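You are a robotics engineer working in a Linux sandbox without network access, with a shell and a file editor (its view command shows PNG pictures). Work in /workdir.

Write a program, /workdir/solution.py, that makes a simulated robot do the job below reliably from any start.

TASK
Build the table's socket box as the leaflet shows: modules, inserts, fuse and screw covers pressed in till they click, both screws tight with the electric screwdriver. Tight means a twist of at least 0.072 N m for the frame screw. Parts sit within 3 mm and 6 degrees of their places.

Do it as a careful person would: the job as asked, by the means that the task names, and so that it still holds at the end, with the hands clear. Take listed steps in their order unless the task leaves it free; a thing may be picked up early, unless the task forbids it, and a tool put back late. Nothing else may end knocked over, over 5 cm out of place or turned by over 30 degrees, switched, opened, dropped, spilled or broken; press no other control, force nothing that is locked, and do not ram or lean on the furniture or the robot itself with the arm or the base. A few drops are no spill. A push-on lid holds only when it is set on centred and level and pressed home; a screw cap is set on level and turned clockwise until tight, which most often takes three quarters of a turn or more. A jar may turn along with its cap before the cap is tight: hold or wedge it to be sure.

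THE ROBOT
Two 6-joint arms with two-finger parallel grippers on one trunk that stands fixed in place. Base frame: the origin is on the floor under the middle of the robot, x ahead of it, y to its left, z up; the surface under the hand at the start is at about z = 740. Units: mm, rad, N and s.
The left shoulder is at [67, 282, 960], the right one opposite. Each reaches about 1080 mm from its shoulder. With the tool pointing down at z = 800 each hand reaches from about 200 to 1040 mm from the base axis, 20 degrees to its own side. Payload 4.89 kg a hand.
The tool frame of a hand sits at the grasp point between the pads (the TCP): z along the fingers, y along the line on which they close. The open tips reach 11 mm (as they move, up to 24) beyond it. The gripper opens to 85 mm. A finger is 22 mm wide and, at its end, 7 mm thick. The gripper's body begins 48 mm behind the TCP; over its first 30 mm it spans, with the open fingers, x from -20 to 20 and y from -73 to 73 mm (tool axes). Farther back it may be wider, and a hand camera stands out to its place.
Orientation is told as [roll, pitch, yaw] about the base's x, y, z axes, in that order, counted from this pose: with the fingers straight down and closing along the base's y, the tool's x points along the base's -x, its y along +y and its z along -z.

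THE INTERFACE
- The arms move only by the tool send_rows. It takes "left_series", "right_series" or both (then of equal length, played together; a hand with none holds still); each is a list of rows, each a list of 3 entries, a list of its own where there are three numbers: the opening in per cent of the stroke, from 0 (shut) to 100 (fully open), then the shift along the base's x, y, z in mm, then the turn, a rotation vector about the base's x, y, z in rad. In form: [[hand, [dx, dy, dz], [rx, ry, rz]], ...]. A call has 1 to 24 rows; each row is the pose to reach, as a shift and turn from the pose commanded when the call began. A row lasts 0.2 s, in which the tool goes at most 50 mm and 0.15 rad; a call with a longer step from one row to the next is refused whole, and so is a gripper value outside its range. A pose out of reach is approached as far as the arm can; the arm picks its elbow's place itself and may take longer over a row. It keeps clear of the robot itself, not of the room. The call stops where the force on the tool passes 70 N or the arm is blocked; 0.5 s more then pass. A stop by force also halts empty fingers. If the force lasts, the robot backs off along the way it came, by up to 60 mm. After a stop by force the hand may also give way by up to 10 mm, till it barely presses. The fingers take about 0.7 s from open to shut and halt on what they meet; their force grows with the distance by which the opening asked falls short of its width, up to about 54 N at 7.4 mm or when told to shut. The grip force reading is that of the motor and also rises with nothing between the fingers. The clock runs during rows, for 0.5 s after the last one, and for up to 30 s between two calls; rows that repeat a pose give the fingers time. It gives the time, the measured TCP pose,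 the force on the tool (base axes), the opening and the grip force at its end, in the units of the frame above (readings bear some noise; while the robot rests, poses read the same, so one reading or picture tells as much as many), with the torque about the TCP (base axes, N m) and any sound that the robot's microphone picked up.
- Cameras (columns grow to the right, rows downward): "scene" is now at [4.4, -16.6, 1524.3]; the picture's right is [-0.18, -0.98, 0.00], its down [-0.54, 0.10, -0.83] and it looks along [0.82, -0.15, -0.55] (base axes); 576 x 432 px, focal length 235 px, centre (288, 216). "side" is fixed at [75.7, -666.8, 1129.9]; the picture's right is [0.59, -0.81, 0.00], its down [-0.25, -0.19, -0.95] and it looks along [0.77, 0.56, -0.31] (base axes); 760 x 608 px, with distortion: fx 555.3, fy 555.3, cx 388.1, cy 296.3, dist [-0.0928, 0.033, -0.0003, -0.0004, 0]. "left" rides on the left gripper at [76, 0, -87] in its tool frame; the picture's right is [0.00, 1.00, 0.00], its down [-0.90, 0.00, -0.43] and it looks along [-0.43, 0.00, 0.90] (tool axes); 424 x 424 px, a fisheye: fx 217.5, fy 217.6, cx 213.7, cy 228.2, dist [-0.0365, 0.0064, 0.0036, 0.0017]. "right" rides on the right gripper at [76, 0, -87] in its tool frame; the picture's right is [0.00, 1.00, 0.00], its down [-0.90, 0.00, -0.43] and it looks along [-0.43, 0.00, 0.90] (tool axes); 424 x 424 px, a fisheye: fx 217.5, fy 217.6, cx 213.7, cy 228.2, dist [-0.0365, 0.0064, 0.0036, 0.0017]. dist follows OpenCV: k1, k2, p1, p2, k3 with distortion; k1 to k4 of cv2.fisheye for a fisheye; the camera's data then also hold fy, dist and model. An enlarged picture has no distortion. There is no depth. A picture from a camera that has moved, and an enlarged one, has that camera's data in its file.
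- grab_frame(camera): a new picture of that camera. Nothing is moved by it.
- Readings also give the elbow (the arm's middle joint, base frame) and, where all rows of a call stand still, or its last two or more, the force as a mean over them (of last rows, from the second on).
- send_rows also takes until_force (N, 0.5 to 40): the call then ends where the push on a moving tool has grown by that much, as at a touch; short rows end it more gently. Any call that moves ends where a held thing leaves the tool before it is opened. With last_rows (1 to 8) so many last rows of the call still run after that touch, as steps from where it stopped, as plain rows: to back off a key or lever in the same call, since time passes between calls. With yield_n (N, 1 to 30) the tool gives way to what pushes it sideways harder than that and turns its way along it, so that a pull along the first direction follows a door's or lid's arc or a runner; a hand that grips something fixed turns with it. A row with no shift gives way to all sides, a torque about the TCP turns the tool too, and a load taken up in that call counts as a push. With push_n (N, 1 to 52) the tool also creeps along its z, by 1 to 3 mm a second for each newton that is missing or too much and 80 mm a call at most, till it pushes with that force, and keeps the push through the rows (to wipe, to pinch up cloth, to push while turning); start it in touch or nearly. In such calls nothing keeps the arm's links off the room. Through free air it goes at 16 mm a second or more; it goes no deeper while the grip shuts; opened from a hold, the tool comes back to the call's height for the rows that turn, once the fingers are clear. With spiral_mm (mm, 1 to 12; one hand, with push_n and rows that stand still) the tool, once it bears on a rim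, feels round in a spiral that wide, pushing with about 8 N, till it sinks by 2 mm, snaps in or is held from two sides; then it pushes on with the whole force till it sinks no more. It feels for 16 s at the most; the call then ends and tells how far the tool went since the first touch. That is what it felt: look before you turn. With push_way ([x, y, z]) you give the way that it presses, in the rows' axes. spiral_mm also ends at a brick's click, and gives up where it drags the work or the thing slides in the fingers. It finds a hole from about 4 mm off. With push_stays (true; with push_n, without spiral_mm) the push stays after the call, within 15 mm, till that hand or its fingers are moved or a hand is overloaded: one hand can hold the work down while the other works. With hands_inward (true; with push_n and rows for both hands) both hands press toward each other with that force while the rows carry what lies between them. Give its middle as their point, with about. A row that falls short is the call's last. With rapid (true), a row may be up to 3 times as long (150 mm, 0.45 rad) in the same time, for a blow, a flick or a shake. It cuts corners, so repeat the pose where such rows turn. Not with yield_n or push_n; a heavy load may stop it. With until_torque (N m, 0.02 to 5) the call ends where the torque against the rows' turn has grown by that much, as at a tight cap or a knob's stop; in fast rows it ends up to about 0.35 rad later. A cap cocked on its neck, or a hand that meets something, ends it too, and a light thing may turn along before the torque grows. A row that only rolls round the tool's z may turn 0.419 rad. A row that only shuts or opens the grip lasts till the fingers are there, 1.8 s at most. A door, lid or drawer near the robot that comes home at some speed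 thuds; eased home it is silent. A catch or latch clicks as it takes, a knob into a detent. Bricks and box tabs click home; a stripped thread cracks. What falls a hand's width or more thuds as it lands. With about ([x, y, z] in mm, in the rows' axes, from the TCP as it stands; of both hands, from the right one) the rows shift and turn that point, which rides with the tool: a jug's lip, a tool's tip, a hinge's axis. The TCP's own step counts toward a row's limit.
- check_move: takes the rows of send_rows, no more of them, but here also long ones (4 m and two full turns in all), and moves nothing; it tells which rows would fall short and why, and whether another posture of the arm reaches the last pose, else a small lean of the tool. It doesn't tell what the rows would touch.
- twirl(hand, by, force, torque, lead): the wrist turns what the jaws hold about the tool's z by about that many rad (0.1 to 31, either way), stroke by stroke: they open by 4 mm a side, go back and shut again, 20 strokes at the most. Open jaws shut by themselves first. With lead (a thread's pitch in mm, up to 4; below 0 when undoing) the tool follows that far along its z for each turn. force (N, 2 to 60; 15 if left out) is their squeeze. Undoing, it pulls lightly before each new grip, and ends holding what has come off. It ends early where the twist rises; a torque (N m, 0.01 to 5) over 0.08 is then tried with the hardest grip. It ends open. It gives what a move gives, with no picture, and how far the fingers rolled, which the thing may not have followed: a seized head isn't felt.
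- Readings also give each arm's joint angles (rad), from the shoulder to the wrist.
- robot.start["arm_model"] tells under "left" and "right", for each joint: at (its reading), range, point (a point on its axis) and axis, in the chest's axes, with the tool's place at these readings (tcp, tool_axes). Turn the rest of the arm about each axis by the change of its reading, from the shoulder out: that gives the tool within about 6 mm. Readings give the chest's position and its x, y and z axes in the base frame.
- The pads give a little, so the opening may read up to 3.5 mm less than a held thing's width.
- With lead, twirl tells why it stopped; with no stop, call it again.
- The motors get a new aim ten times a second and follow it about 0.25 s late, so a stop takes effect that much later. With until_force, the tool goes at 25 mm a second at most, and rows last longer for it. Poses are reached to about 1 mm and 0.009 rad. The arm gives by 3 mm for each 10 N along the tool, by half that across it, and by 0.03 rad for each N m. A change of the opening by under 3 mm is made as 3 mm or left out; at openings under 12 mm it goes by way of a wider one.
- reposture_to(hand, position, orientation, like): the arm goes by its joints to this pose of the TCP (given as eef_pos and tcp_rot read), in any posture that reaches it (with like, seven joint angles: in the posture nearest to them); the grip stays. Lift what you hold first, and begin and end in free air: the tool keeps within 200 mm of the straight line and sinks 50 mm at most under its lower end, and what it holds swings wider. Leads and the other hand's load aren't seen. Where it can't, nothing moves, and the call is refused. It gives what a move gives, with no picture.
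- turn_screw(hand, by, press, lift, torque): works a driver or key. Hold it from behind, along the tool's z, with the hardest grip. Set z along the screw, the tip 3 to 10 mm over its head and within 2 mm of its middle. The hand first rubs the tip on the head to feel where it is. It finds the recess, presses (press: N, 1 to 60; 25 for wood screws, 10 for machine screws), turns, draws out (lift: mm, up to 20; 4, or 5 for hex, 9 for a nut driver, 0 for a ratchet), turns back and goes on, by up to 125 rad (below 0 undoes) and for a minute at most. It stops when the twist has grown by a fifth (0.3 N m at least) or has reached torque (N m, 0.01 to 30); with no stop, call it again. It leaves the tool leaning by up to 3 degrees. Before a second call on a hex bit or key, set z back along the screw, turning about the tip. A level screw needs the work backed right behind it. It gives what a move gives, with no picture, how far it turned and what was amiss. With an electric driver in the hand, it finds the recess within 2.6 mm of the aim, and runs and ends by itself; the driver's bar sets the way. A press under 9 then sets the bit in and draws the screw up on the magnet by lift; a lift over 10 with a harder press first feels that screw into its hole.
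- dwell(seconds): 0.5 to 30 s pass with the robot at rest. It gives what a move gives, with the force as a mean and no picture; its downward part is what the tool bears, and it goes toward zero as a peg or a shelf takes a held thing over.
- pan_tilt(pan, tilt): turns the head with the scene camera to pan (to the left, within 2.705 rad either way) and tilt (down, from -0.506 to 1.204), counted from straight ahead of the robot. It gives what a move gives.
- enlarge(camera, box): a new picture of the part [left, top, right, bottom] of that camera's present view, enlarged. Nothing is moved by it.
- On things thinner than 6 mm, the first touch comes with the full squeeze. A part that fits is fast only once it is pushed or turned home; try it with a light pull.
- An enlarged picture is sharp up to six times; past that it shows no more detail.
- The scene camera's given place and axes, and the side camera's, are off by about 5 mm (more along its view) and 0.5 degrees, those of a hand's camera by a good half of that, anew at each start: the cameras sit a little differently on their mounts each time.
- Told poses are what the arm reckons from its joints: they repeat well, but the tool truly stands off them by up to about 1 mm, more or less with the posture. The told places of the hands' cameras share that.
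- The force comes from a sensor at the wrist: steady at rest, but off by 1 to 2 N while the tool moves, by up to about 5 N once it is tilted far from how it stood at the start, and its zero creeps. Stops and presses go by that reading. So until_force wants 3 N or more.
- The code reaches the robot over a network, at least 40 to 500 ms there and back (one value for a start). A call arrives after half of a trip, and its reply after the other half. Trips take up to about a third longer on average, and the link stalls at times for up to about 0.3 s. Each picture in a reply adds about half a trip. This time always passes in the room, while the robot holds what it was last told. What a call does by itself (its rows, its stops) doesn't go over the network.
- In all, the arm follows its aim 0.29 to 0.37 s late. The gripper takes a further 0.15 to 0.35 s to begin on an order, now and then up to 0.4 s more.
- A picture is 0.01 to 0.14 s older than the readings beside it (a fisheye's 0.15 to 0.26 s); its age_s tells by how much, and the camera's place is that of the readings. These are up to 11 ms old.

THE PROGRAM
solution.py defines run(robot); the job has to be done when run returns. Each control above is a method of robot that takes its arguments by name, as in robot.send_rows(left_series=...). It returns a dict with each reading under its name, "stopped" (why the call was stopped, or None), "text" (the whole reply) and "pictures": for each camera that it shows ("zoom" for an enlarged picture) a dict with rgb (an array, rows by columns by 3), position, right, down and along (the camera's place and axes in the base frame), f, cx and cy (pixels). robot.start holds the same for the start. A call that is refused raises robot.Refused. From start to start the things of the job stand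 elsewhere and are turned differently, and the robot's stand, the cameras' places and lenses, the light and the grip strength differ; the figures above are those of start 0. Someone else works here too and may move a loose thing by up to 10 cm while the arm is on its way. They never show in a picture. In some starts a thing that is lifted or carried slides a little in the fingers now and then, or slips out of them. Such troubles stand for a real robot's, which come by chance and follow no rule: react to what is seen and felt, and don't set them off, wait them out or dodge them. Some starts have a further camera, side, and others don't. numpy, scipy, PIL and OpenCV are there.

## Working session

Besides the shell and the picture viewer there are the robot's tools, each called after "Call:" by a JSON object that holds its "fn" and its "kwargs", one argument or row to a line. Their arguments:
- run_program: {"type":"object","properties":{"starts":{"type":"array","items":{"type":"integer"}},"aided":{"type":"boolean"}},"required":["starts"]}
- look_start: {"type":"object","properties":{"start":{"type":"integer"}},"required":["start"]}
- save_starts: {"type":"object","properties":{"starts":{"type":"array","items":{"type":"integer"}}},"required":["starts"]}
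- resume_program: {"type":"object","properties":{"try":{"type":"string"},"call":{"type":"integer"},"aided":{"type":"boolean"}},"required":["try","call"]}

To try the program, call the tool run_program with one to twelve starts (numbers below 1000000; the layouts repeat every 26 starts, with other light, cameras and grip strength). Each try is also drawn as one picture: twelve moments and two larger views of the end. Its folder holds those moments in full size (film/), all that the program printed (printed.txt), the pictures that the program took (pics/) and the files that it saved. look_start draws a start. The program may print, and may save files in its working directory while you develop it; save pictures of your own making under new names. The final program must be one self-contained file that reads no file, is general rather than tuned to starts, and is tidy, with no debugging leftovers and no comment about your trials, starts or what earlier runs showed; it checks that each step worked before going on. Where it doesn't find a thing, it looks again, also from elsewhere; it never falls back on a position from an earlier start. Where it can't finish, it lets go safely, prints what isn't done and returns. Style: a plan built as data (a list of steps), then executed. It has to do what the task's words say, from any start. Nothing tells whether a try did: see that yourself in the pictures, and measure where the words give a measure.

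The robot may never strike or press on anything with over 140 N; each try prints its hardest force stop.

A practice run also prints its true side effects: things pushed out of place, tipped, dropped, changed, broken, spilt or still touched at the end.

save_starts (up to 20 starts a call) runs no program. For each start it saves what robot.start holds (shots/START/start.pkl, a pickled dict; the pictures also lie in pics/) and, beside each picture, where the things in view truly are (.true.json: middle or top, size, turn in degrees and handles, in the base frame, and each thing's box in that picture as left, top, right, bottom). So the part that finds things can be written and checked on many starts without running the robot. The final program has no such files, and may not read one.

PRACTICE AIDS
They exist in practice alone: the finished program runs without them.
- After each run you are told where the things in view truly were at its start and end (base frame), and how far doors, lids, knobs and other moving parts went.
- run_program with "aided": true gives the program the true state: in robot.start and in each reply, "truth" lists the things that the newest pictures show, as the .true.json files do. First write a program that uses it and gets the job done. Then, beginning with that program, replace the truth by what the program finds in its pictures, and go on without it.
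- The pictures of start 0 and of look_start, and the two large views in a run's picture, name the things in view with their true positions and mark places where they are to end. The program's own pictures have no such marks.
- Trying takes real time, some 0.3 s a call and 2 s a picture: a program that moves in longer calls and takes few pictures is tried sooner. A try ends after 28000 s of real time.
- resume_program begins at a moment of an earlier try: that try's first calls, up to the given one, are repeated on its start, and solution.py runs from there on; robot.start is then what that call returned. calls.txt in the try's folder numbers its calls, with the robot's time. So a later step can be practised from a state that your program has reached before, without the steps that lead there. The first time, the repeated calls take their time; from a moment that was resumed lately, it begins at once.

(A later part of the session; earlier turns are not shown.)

```bash
cd /workdir && ls -la . src dev runs | head -120 && wc -l src/*.py
```

```text
.:
total 128
drwxr-xr-x  8 agent agent  4096 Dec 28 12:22 .
drwxr-xr-x 22 root  root   4096 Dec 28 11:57 ..
drwxr-xr-x  2 agent agent  4096 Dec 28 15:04 dev
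drwxr-xr-x  2 agent agent  4096 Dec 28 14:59 pics
drwxr-xr-x 55 agent agent  4096 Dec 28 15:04 runs
drwxr-xr-x 22 agent agent  4096 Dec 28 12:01 shots
-rw-r--r--  1 agent agent 96333 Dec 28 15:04 solution.py
drwxr-xr-x  2 agent agent  4096 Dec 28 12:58 src
drwxr-xr-x  3 agent agent  4096 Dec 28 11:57 start0

dev:
total 65020
drwxr-xr-x 2 agent agent    4096 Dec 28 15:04 .
drwxr-xr-x 8 agent agent    4096 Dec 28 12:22 ..
-rw-r--r-- 1 agent agent    6742 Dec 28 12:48 adj.py
-rw-r--r-- 1 agent agent    3130 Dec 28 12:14 base0.py
-rw-r--r-- 1 agent agent    4051 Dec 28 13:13 bench0.pkl
-rw-r--r-- 1 agent agent    4051 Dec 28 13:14 bench1.pkl
-rw-r--r-- 1 agent agent    4051 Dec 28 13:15 bench10.pkl
-rw-r--r-- 1 agent agent    4051 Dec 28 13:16 bench14.pkl
-rw-r--r-- 1 agent agent    4051 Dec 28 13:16 bench15.pkl
-rw-r--r-- 1 agent agent    4051 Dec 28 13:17 bench16.pkl
-rw-r--r-- 1 agent agent    4051 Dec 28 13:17 bench17.pkl
-rw-r--r-- 1 agent agent    4051 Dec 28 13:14 bench3.pkl
-rw-r--r-- 1 agent agent    4051 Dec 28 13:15 bench6.pkl
-rw-r--r-- 1 agent agent    4051 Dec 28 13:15 bench9.pkl
-rw-r--r-- 1 agent agent    1652 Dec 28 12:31 c1.py
-rw-r--r-- 1 agent agent    2304 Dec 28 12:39 c2.py
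-rw-r--r-- 1 agent agent 1501575 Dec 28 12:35 colours.pkl
-rw-r--r-- 1 agent agent     716 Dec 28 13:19 d.py
-rw-r--r-- 1 agent agent     426 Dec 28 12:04 e1.py
-rw-r--r-- 1 agent agent     825 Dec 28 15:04 e10.py
-rw-r--r-- 1 agent agent    1007 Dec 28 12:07 e2.py
-rw-r--r-- 1 agent agent     378 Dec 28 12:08 e3.py
-rw-r--r-- 1 agent agent     756 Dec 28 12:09 e4.py
-rw-r--r-- 1 agent agent    1492 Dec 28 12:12 e5.py
-rw-r--r-- 1 agent agent    3018 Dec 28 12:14 e6.py
-rw-r--r-- 1 agent agent    1283 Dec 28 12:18 e7.py
-rw-r--r-- 1 agent agent     763 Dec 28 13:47 e8.py
-rw-r--r-- 1 agent agent     378 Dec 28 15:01 e9.py
-rw-r--r-- 1 agent agent    3121 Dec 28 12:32 fing.pkl
-rw-r--r-- 1 agent agent    4094 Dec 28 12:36 found0.pkl
-rw-r--r-- 1 agent agent    4094 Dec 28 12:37 found1.pkl
-rw-r--r-- 1 agent agent    4094 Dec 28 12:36 found10.pkl
-rw-r--r-- 1 agent agent    4094 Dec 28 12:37 found14.pkl
-rw-r--r-- 1 agent agent    4094 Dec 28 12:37 found15.pkl
-rw-r--r-- 1 agent agent    4094 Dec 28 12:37 found16.pkl
-rw-r--r-- 1 agent agent    4094 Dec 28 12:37 found17.pkl
-rw-r--r-- 1 agent agent    4094 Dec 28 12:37 found3.pkl
-rw-r--r-- 1 agent agent    4094 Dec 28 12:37 found6.pkl
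-rw-r--r-- 1 agent agent    4094 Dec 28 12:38 found9.pkl
-rw-r--r-- 1 agent agent    1029 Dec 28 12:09 geo.py
-rw-r--r-- 1 agent agent     604 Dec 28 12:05 lay.py
-rw-r--r-- 1 agent agent    3902 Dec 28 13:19 lib.py
-rw-r--r-- 1 agent agent      75 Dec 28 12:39 mk.sh
-rw-r--r-- 1 agent agent     827 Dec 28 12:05 mont.py
-rw-r--r-- 1 agent agent     328 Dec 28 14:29 r1.py
-rw-r--r-- 1 agent agent     364 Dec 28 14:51 r2.py
-rw-r--r-- 1 agent agent     140 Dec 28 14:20 res.sh
-rw-r--r-- 1 agent agent    1377 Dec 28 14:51 sim.py
-rw-r--r-- 1 agent agent 6477502 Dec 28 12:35 survey0.pkl
-rw-r--r-- 1 agent agent 6477502 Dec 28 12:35 survey1.pkl
-rw-r--r-- 1 agent agent 6477502 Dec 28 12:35 survey10.pkl
-rw-r--r-- 1 agent agent 6477502 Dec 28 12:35 survey14.pkl
-rw-r--r-- 1 agent agent 6477502 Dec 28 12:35 survey15.pkl
-rw-r--r-- 1 agent agent 6477502 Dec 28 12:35 survey16.pkl
-rw-r--r-- 1 agent agent 6477502 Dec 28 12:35 survey17.pkl
-rw-r--r-- 1 agent agent 6477502 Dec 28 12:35 survey3.pkl
-rw-r--r-- 1 agent agent 6477502 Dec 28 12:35 survey6.pkl
-rw-r--r-- 1 agent agent 6477502 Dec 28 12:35 survey9.pkl
-rw-r--r-- 1 agent agent    1518 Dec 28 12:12 t1.py
-rw-r--r-- 1 agent agent     481 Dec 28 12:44 t10.py
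-rw-r--r-- 1 agent agent     814 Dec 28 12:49 t11.py
-rw-r--r-- 1 agent agent     332 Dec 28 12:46 t12.py
-rw-r--r-- 1 agent agent     798 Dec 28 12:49 t13.py
-rw-r--r-- 1 agent agent    1002 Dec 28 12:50 t14.py
-rw-r--r-- 1 agent agent     971 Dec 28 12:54 t15.py
-rw-r--r-- 1 agent agent     193 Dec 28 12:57 t16.py
-rw-r--r-- 1 agent agent     687 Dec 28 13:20 t17.py
-rw-r--r-- 1 agent agent     894 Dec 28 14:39 t18.py
-rw-r--r-- 1 agent agent     454 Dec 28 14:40 t19.py
-rw-r--r-- 1 agent agent    1286 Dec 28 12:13 t2.py
-rw-r--r-- 1 agent agent     469 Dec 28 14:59 t20.py
-rw-r--r-- 1 agent agent     583 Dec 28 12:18 t3.py
-rw-r--r-- 1 agent agent     850 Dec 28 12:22 t4.py
-rw-r--r-- 1 agent agent     287 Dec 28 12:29 t5.py
-rw-r--r-- 1 agent agent    3120 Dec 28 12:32 t6.py
-rw-r--r-- 1 agent agent     786 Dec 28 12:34 t7.py
-rw-r--r-- 1 agent agent    1627 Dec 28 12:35 t8.py
-rw-r--r-- 1 agent agent     507 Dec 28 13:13 t9.py

runs:
total 220
drwxr-xr-x 55 agent agent 4096 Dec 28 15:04 .
drwxr-xr-x  8 agent agent 4096 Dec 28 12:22 ..
drwxr-xr-x  3 agent agent 4096 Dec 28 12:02 002_start1
drwxr-xr-x  4 agent agent 4096 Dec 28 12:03 003_start0
drwxr-xr-x  4 agent agent 4096 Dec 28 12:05 004_start0
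drwxr-xr-x  4 agent agent 4096 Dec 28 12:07 005_start0
drwxr-xr-x  4 agent agent 4096 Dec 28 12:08 006_start2
drwxr-xr-x  4 agent agent 4096 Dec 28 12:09 007_start1
drwxr-xr-x  4 agent agent 4096 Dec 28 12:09 007_start10
drwxr-xr-x  4 agent agent 4096 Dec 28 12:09 007_start14
drwxr-xr-x  4 agent agent 4096 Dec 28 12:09 007_start17
drwxr-xr-x  4 agent agent 4096 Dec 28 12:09 007_start2
drwxr-xr-x  4 agent agent 4096 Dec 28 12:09 007_start3
drwxr-xr-x  4 agent agent 4096 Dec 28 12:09 007_start4
drwxr-xr-x  4 agent agent 4096 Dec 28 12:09 007_start8
drwxr-xr-x  4 agent agent 4096 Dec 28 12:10 008_start2
drwxr-xr-x  4 agent agent 4096 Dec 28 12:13 009_start2
drwxr-xr-x  4 agent agent 4096 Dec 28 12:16 010_start2
drwxr-xr-x  4 agent agent 4096 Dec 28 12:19 011_start2
drwxr-xr-x  4 agent agent 4096 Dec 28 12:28 012_start0
drwxr-xr-x  4 agent agent 4096 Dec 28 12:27 012_start1
drwxr-xr-x  4 agent agent 4096 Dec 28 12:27 012_start10
drwxr-xr-x  4 agent agent 4096 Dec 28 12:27 012_start14
drwxr-xr-x  4 agent agent 4096 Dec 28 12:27 012_start17
drwxr-xr-x  4 agent agent 4096 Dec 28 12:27 012_start2
   61 src/05_dev.py
   92 src/10_geometry.py
  210 src/20_robot.py
  212 src/30_shapes.py
  243 src/35_parts.py
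  387 src/40_vision.py
   68 src/50_motion.py
  184 src/55_bench.py
  172 src/60_grasp.py
  208 src/70_skills.py
   58 src/80_plan.py
 1895 total
```

```bash
cd /workdir && cat src/05_dev.py src/10_geometry.py src/20_robot.py
```

```text
VERBOSE = 1
def note(text, level=1):
    if level <= VERBOSE: print(text)
def describe(m):
    def lean(t): return round(math.degrees(math.acos(min(1,-t[2,2])))*(1 if t[2,0]>=0 else -1))
    return f"{m.side[0]} w{m.grasp.widths:.0f} {lean(m.source@m.grasp.tools)}>{lean(m.target@m.grasp.tools)} c{m.cost:.1f}"+("" if m.arrives else f" via {m.target[:2,3].round(0)} z{m.target[2,2]:.0f}")
SHOTS = []
def shot(label, view, shape, guess, place):
    import pickle
    p = view.picture
    im = cv2.resize((255 * (p.rgb / 255.) ** 0.75).astype('u1'), None, fx=1.5, fy=1.5, interpolation=cv2.INTER_CUBIC)
    pts, ac, w = view.outline(shape, place)
    for q, ww in zip(p.project(pts), w):
        cv2.circle(im, tuple(np.round(((q + .5) * 1.5 - .5) * 8).astype(int)), 7, (255, 255, 0) if ww > 0.5 else (0, 255, 255), -1, cv2.LINE_AA, 3)
    im = np.ascontiguousarray(im[::-1, ::-1]); n = len(SHOTS); SHOTS.append(label)
    cv2.putText(im, f'{n} {label}', (4, 22), 0, 0.75, (0, 255, 255), 2)
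    cv2.imwrite(f'd{n:03d}.jpg', im[:, :, ::-1], [cv2.IMWRITE_JPEG_QUALITY, 85])
    pickle.dump(dict(label=label, picture=dict(rgb=p.rgb, place=p.place, f=p.f, centre=p.centre, tool=p.tool, opening=p.opening, table=p.table),
                     blockers=(view.blockers.poses, view.blockers.halves), edges=shape.edges.astype('f4'), spots=shape.spots.astype('f4'), colours=shape.colours,
                     boxes=(shape.boxes.poses, shape.boxes.halves), guess=guess, place=place), open(f'd{n:03d}.pkl', 'wb'))
    return n
def note(text, level=1):
    open('trace.txt', 'a').write(text + '\n')
    if level <= VERBOSE: print(text)
def trace(arm, goal, rows, options):
    note(f"      {arm.side[0]} n{len(rows)} d{np.round(rows[-1][1], 1)} at {arm.tool[:3, 3].round(1)} err {(arm.tool - goal)[:3, 3].round(2)} {(1000 * turn_vector(arm.tool[:3, :3] @ goal[:3, :3].T)).round(0)} F{arm.force.round(0)} w{arm.opening} {options or ''} {arm.stopped or ''} {[l for l in arm.text.splitlines() if l.startswith('heard')] or ''}", 9)
class Counting:
    def __init__(s, robot, n=0): s._r, s.n, s.start, s.Refused, s.last = robot, n, robot.start, robot.Refused, robot.start
    def __getattr__(s, name):
        f = getattr(s._r, name)
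        def g(**k):
            r = f(**k); s.n += 1; s.last = r
            for t in r.get('truth') or []: TRUTH[t['name'] + str(t.get('id', ''))] = t
            return r
        return g
TRUTH = {}
def checkpoint(b, label):
    import pickle
    n = b.arms['left'].robot.n
    st = dict(things={k: (None if t.base is None else getattr(t.base, 'name', None) or t.base.side, t.seat) for k, t in b.things.items()},
              arms={s: {k: (v.name if k == 'held' and v else v) for k, v in a.__dict__.items() if k != 'robot'} for s, a in b.arms.items()},
              on_table=b.top.on_table, n=n)
    pickle.dump(st, open(f'ck{n}.pkl', 'wb')); note(f'ck {n} {label}', 2)
def restore(robot, run, n):
    import pickle, glob
    st = pickle.load(open(glob.glob(f'/workdir/runs/{run}*/ck{n}.pkl')[-1], 'rb'))
    robot = Counting(robot, n)
    b = Bench.__new__(Bench); b.things = {k: Thing(k) for k in THINGS}; b.arms = {}
    for s, d in st['arms'].items():
        a = b.arms[s] = Arm.__new__(Arm); a.__dict__.update(d); a.robot = robot; a.held = a.held and b.things[a.held]
    for k, (base, seat) in st['things'].items():
        b[k].base, b[k].seat = base and (b.things.get(base) or b.arms[base]), seat
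    b.top = TopView.__new__(TopView); b.top.on_table = st['on_table']
    return b
def true_of(arm, thing, place):
    ts = arm.robot.last.get('truth') or []
    ts = [t for t in ts if 'centre' in t]
    if not ts: return ''
    t = min(ts, key=lambda t: np.linalg.norm(np.array(t['centre']) - place[:3, 3]))
    d = np.array(t['centre']) - place[:3, 3]
    return f"true-est {d.round(1)} tilt {t.get('tilt')}/{np.degrees(np.arccos(np.clip(place[2, 2], -1, 1))):.0f}" if np.linalg.norm(d) < 25 else ''
import itertools
import math
from collections import Counter
from contextlib import suppress
from dataclasses import astuple, dataclass, field
from functools import lru_cache

import cv2
import numpy as np
from scipy.spatial.transform import Rotation

cv2.setNumThreads(1)

# ----------------------------------------------------------------------------
# Geometry: poses are 4 x 4 matrices in the base frame, in mm and rad
# ----------------------------------------------------------------------------

X, Y, Z = np.eye(3)
TABLE = 740.0


class Trouble(Exception):
    """A step did not go as planned; the caller may look again and retry."""


def unit(v):
    v = np.asarray(v, float)
    return v / np.maximum(np.linalg.norm(v, axis=-1, keepdims=True), 1e-12)


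def turn(vector):
    return Rotation.from_rotvec(np.asarray(vector, float)).as_matrix()


def turn_vector(matrix):
    return Rotation.from_matrix(matrix).as_rotvec()


def pose(position=(0, 0, 0), axes=None):
    position = np.asarray(position, float)
    axes = np.eye(3) if axes is None else np.asarray(axes, float)
    out = np.zeros(np.broadcast_shapes(position.shape[:-1], axes.shape[:-2]) + (4, 4))
    out[..., :3, :3], out[..., :3, 3], out[..., 3, 3] = axes, position, 1
    return out


def inverse(t):
    back = np.swapaxes(t[..., :3, :3], -1, -2)
    return pose(-(back @ t[..., :3, 3:])[..., 0], back)


def apply(t, points):
    return np.asarray(points, float) @ np.swapaxes(t[..., :3, :3], -1, -2) + t[..., None, :3, 3]


def point_of(t, point):
    return t[..., :3, :3] @ np.asarray(point, float) + t[..., :3, 3]


def shifted(t, shift):
    return pose(t[..., :3, 3] + shift, t[..., :3, :3])


def twisted(t, twist, pivot):
    """The pose t, turned about the pivot and shifted; twist = (shift, turn)."""
    spin = turn(twist[3:])
    return pose(spin @ (t[:3, 3] - pivot) + pivot + twist[:3], spin @ t[:3, :3])


def between(a, b, share):
    """The pose that lies this share of the way from a to b."""
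    twist = np.concatenate([b[:3, 3] - a[:3, 3], turn_vector(b[:3, :3] @ a[:3, :3].T)])
    return twisted(a, share * twist, a[:3, 3])


def gap(a, b):
    """Distance and angle between two poses."""
    return (np.linalg.norm(a[:3, 3] - b[:3, 3]),
            np.linalg.norm(turn_vector(a[:3, :3] @ b[:3, :3].T)))


def heading(angle):
    return np.stack([np.cos(angle), np.sin(angle), np.zeros_like(angle)], -1)


def tool_axes(closing, pointing):
    """Tool axes from the fingers' closing line and the way they point."""
    closing, pointing = np.broadcast_arrays(unit(closing), unit(pointing))
    return np.stack([np.cross(closing, pointing), closing, pointing], -1)


DOWN = tool_axes(Y, -Z)


# ----------------------------------------------------------------------------
# The robot: kinematics, body, motion and cameras
# ----------------------------------------------------------------------------

SIDES = {"right": 1.0, "left": -1.0}
ARM_BASE = np.array([60.0, -420.0, 960.0])      # of the right arm; the left is its mirror image
UPPER_ARM, FOREARM, SIDE_STEP, WRIST_LINK, TOOL_LENGTH = 425.0, 392.0, 134.0, 100.0, 242.0
MAX_STRETCH, MAX_ROLL = 808.0, 2.95
STROKE, PAD_HALF = 85.0, 11.0


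def tip_length(opening):
    """How far the finger tips reach beyond the TCP at this opening."""
    return math.sqrt(57.15 ** 2 - (opening / 2 - 5.5) ** 2) - 32.3


class Posture:
    """The arm's posture for one or many tool poses, elbow up and wrist ahead."""

    def __init__(self, side, tools):
        flip = np.array([1, SIDES[side], 1])
        pointing, back = tools[..., :3, 2] * flip, tools[..., :3, 0] * flip
        wrist = tools[..., :3, 3] * flip - TOOL_LENGTH * pointing - ARM_BASE
        radius = np.maximum(np.hypot(wrist[..., 0], wrist[..., 1]), SIDE_STEP + 1)
        swing = np.arctan2(wrist[..., 1], wrist[..., 0]) - np.arcsin(SIDE_STEP / radius)
        ahead, inward = heading(swing), heading(swing + math.pi / 2)
        link = unit(np.cross(pointing, inward))
        knuckle = wrist - WRIST_LINK * link
        out, up = (knuckle * ahead).sum(-1), knuckle[..., 2]
        self.stretch = np.hypot(out, up)
        cosine = (UPPER_ARM ** 2 + self.stretch ** 2 - FOREARM ** 2) / (2 * UPPER_ARM * self.stretch)
        lift = np.arctan2(up, out) + np.arccos(np.clip(cosine, -1, 1))
        elbow = UPPER_ARM * (np.cos(lift)[..., None] * ahead + np.sin(lift)[..., None] * Z)
        self.roll = np.arctan2(-(back * np.cross(pointing, link)).sum(-1), -(back * link).sum(-1))
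        pitch = np.arctan2(link[..., 2], (link * ahead).sum(-1))
        self.ok = ((self.stretch < MAX_STRETCH) & (out > 180) & (np.abs(self.roll) < MAX_ROLL)
                   & (np.abs((pointing * inward).sum(-1)) < 0.9) & (pitch > -1.1) & (pitch < 1.5))
        forearm_end = knuckle - SIDE_STEP * inward
        joints = [wrist, wrist - 30 * pointing, wrist - 50 * link, knuckle + 25 * inward,
                  knuckle - 20 * inward, knuckle - 75 * inward]
        joints += [forearm_end + (elbow - forearm_end) * k for k in (0, 0.12, 0.24, 0.36, 0.5)]
        self.centres = (np.stack(joints, -2) + ARM_BASE) * flip
        self.radii = np.array([45, 45, 45, 50, 50, 50, 52, 50, 50, 50, 50.0])


def rolled_tools(side, positions, pointings, rolls):
    """Tool poses from their places, the way they point and the last joint's angle."""
    pointings = unit(pointings)
    tools = pose(positions, tool_axes(np.cross(pointings, X + 0.3 * Z), pointings))
    extra = (rolls - Posture(side, tools).roll) * SIDES[side]
    return tools @ pose(axes=turn(extra[..., None] * Z))


@lru_cache(None)
def hand_balls(opening):
    """The gripper as balls (x, y, z, radius) in the tool frame; the first 28 are the pads."""
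    half, tip, balls = opening / 2, tip_length(opening), []
    for sign in (-1, 1):
        for y in (half + 1.5, half + 5.5):
            balls += [(x, sign * y, tip - 1.5, 1.5) for x in (-9.9, 0, 9.9)]
            balls += [(x, sign * y, tip - z, 1.5) for x in (-9.9, 9.9) for z in (10, 20)]
    for sign in (-1, 1):
        balls += [(x, sign * (half + 8), tip - z, 5) for x in (-5, 5) for z in (11, 21, 31)]
        for x in (-8, 8):
            balls += [(x, sign * (half + 6), tip - 43, 9), (x, sign * (half + 22), tip - 47, 9),
                      (x, sign * (half * 0.7 + 35), tip - 68, 10),
                      (x, sign * (half * 0.3 + 54), -62 - half * 0.5, 10)]
    balls += [(0, 0, -72, 24), (0, -24, -80, 22), (0, 24, -80, 22), (-42, 0, -98, 21)]
    balls += [(0, 0, z, 42) for z in (-128, -160, -195)]
    balls += [(82, 0, -98, 23), (52, 0, -113, 12)]
    return np.array(balls, float)


@dataclass
class Picture:
    """An undistorted picture; `place` is the camera's pose (x right, y down, z along)."""
    rgb: np.ndarray
    place: np.ndarray
    f: float
    centre: np.ndarray
    tool: np.ndarray = None         # the pose and opening of the hand that took it
    opening: float = STROKE
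    table: np.ndarray = None        # the table's colour as this camera sees it
    cache: dict = field(default_factory=dict)

    @property
    def eye(self):
        return self.place[:3, 3]

    def project(self, points):
        local = (np.asarray(points, float) - self.eye) @ self.place[:3, :3]
        return self.f * local[..., :2] / np.maximum(local[..., 2:], 1.0) + self.centre

    def on_level(self, pixels, z):
        """Where the rays of these pixels meet the height z."""
        flat = (np.asarray(pixels, float) - self.centre) / self.f
        rays = np.concatenate([flat, np.ones(flat.shape[:-1] + (1,))], -1) @ self.place[:3, :3].T
        return self.eye + rays * (z - self.eye[2]) / np.minimum(rays[..., 2:], -1e-3)

    def inside(self, pixels, border=3):
        size = np.array(self.rgb.shape[1::-1])
        return ((pixels >= border) & (pixels < size - 1 - border)).all(-1)

    def scale(self, point):
        """Pixels to the millimetre at this point."""
        return self.f / max((point - self.eye) @ self.place[:3, 2], 1.0)


def camera_place(data):
    axes = np.stack([data["right"], data["down"], data["along"]], 1)
    return pose(data["position"], Rotation.from_matrix(axes).as_matrix())


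class Arm:
    """One arm, with its gripper and its camera."""

    def __init__(self, robot, side):
        self.robot, self.side = robot, side
        self.lens = robot.start["pictures"][side]
        self.asked_opening = STROKE
        self.sounds = []
        self._read(robot.start)
        self.aim, self.readings = self.tool, 1
        self.mount = inverse(self.tool) @ camera_place(self.lens)
        self.camera_fix = np.eye(4)         # from the told to the true place of the camera
        self.table = None                   # the table's colour as this camera sees it
        self.held = None                    # the thing between the fingers

    @property
    def place(self):
        return self.tool

    def _read(self, reply):
        get = lambda name: reply[f"{self.side}_{name}"]
        self.tool = pose(get("eef_pos"), Rotation.from_euler("xyz", get("tcp_rot")).as_matrix() @ DOWN)
        self.force = np.array(get("wrist_force"))
        self.opening = get("grip_width")
        self.stopped, self.text = reply["stopped"], reply["text"]
        self.sounds += [line for line in self.text.split("\n") if line.startswith("heard")]

    def call(self, control, **arguments):
        self._read(getattr(self.robot, control)(**arguments))

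    def send(self, tools, **options):
        """Plays these tool poses as rows; False if the call was stopped."""
        for first in range(0, len(tools), 20):
            part = tools[first:first + 20]
            rows = [[round(100 * self.asked_opening / STROKE, 2),
                     (t[:3, 3] - self.aim[:3, 3]).round(3).tolist(),
                     turn_vector(t[:3, :3] @ self.aim[:3, :3].T).round(5).tolist()] for t in part]
            self.call("send_rows", **{f"{self.side}_series": rows}, **options)
            trace(self, part[-1], rows, options)
            # The commanded pose isn't told: the readings since the last stop are averaged for it.
            distance, angle = gap(part[-1], self.tool)
            lost = self.stopped or "push_n" in options or distance > 2.5 or angle > 0.03
            self.readings = 1 if lost else min(self.readings + 1, 6)
            self.aim = between(part[-1], self.tool, 1 / self.readings)
            if self.stopped:
                return False
        return True

    def line(self, goal, step=30.0, **options):
        """Moves straight to the goal, by rows of at most `step` mm."""
        distance, angle = gap(goal, self.aim)
        count = max(1, math.ceil(distance / step), math.ceil(angle / 0.12))
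        return self.send([between(self.aim, goal, (k + 1) / count) for k in range(count)] + [goal], **options)

    def reach(self, goal, step=10.0):
        """Moves straight to the goal, also out of a push, in which the arm has given way."""
        for _ in range(6):
            if not self.line(goal, step) and (self.held or "left the tool" not in self.stopped):
                break
            if gap(goal, self.tool)[0] < 2.5:
                return
        raise Trouble(f"the {self.side} arm did not get through ({self.stopped})")

    def rise(self, height, step=10.0):
        self.reach(shifted(self.aim, height * Z), step)

    def feel(self, depth, step=1.5, force=4.0):
        """Goes gently down by `depth` mm; True if it touched something on the way."""
        return not self.line(shifted(self.aim, -depth * Z), step, until_force=force)

    def push(self, force, rows=5, **options):
        """Presses straight down with this force."""
        self.send([self.aim] * rows, push_n=force, push_way=[0, 0, -1], **options)

    def grip(self, opening):
        """Opens or shuts the fingers, and gives the width that they come to."""
        self.asked_opening = float(np.clip(opening, 0, STROKE))
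        self.send([self.aim])
        return self.opening

    def camera(self, tool):
        return tool @ self.mount @ self.camera_fix

    def photo(self, point, radius):
        """An enlarged picture of the ball with this radius round the point."""
        local = point_of(inverse(self.camera(self.tool)), point)
        angle = math.atan2(math.hypot(*local[:2]), local[2])
        half = np.clip(self.lens["f"] * math.atan(radius / np.linalg.norm(local)), 36, 110)
        away = min(self.lens["f"] * angle * (1 - 0.035 * angle ** 2), 215 - 1.3 * half)
        spot = away * unit(local[:2]) + [self.lens["cx"], self.lens["cy"]]
        spot = np.clip(spot, half, np.array(self.lens["rgb"].shape[1::-1]) - half)
        box = [int(v) for v in (*(spot - half), *(spot + half))]
        data = self.robot.enlarge(camera=self.side, box=box)["pictures"]["zoom"]
        return Picture(np.asarray(data["rgb"]), self.camera(self.tool), data["f"],
                       np.array([data["cx"], data["cy"]]) - 0.5, self.tool, self.opening, self.table)
```

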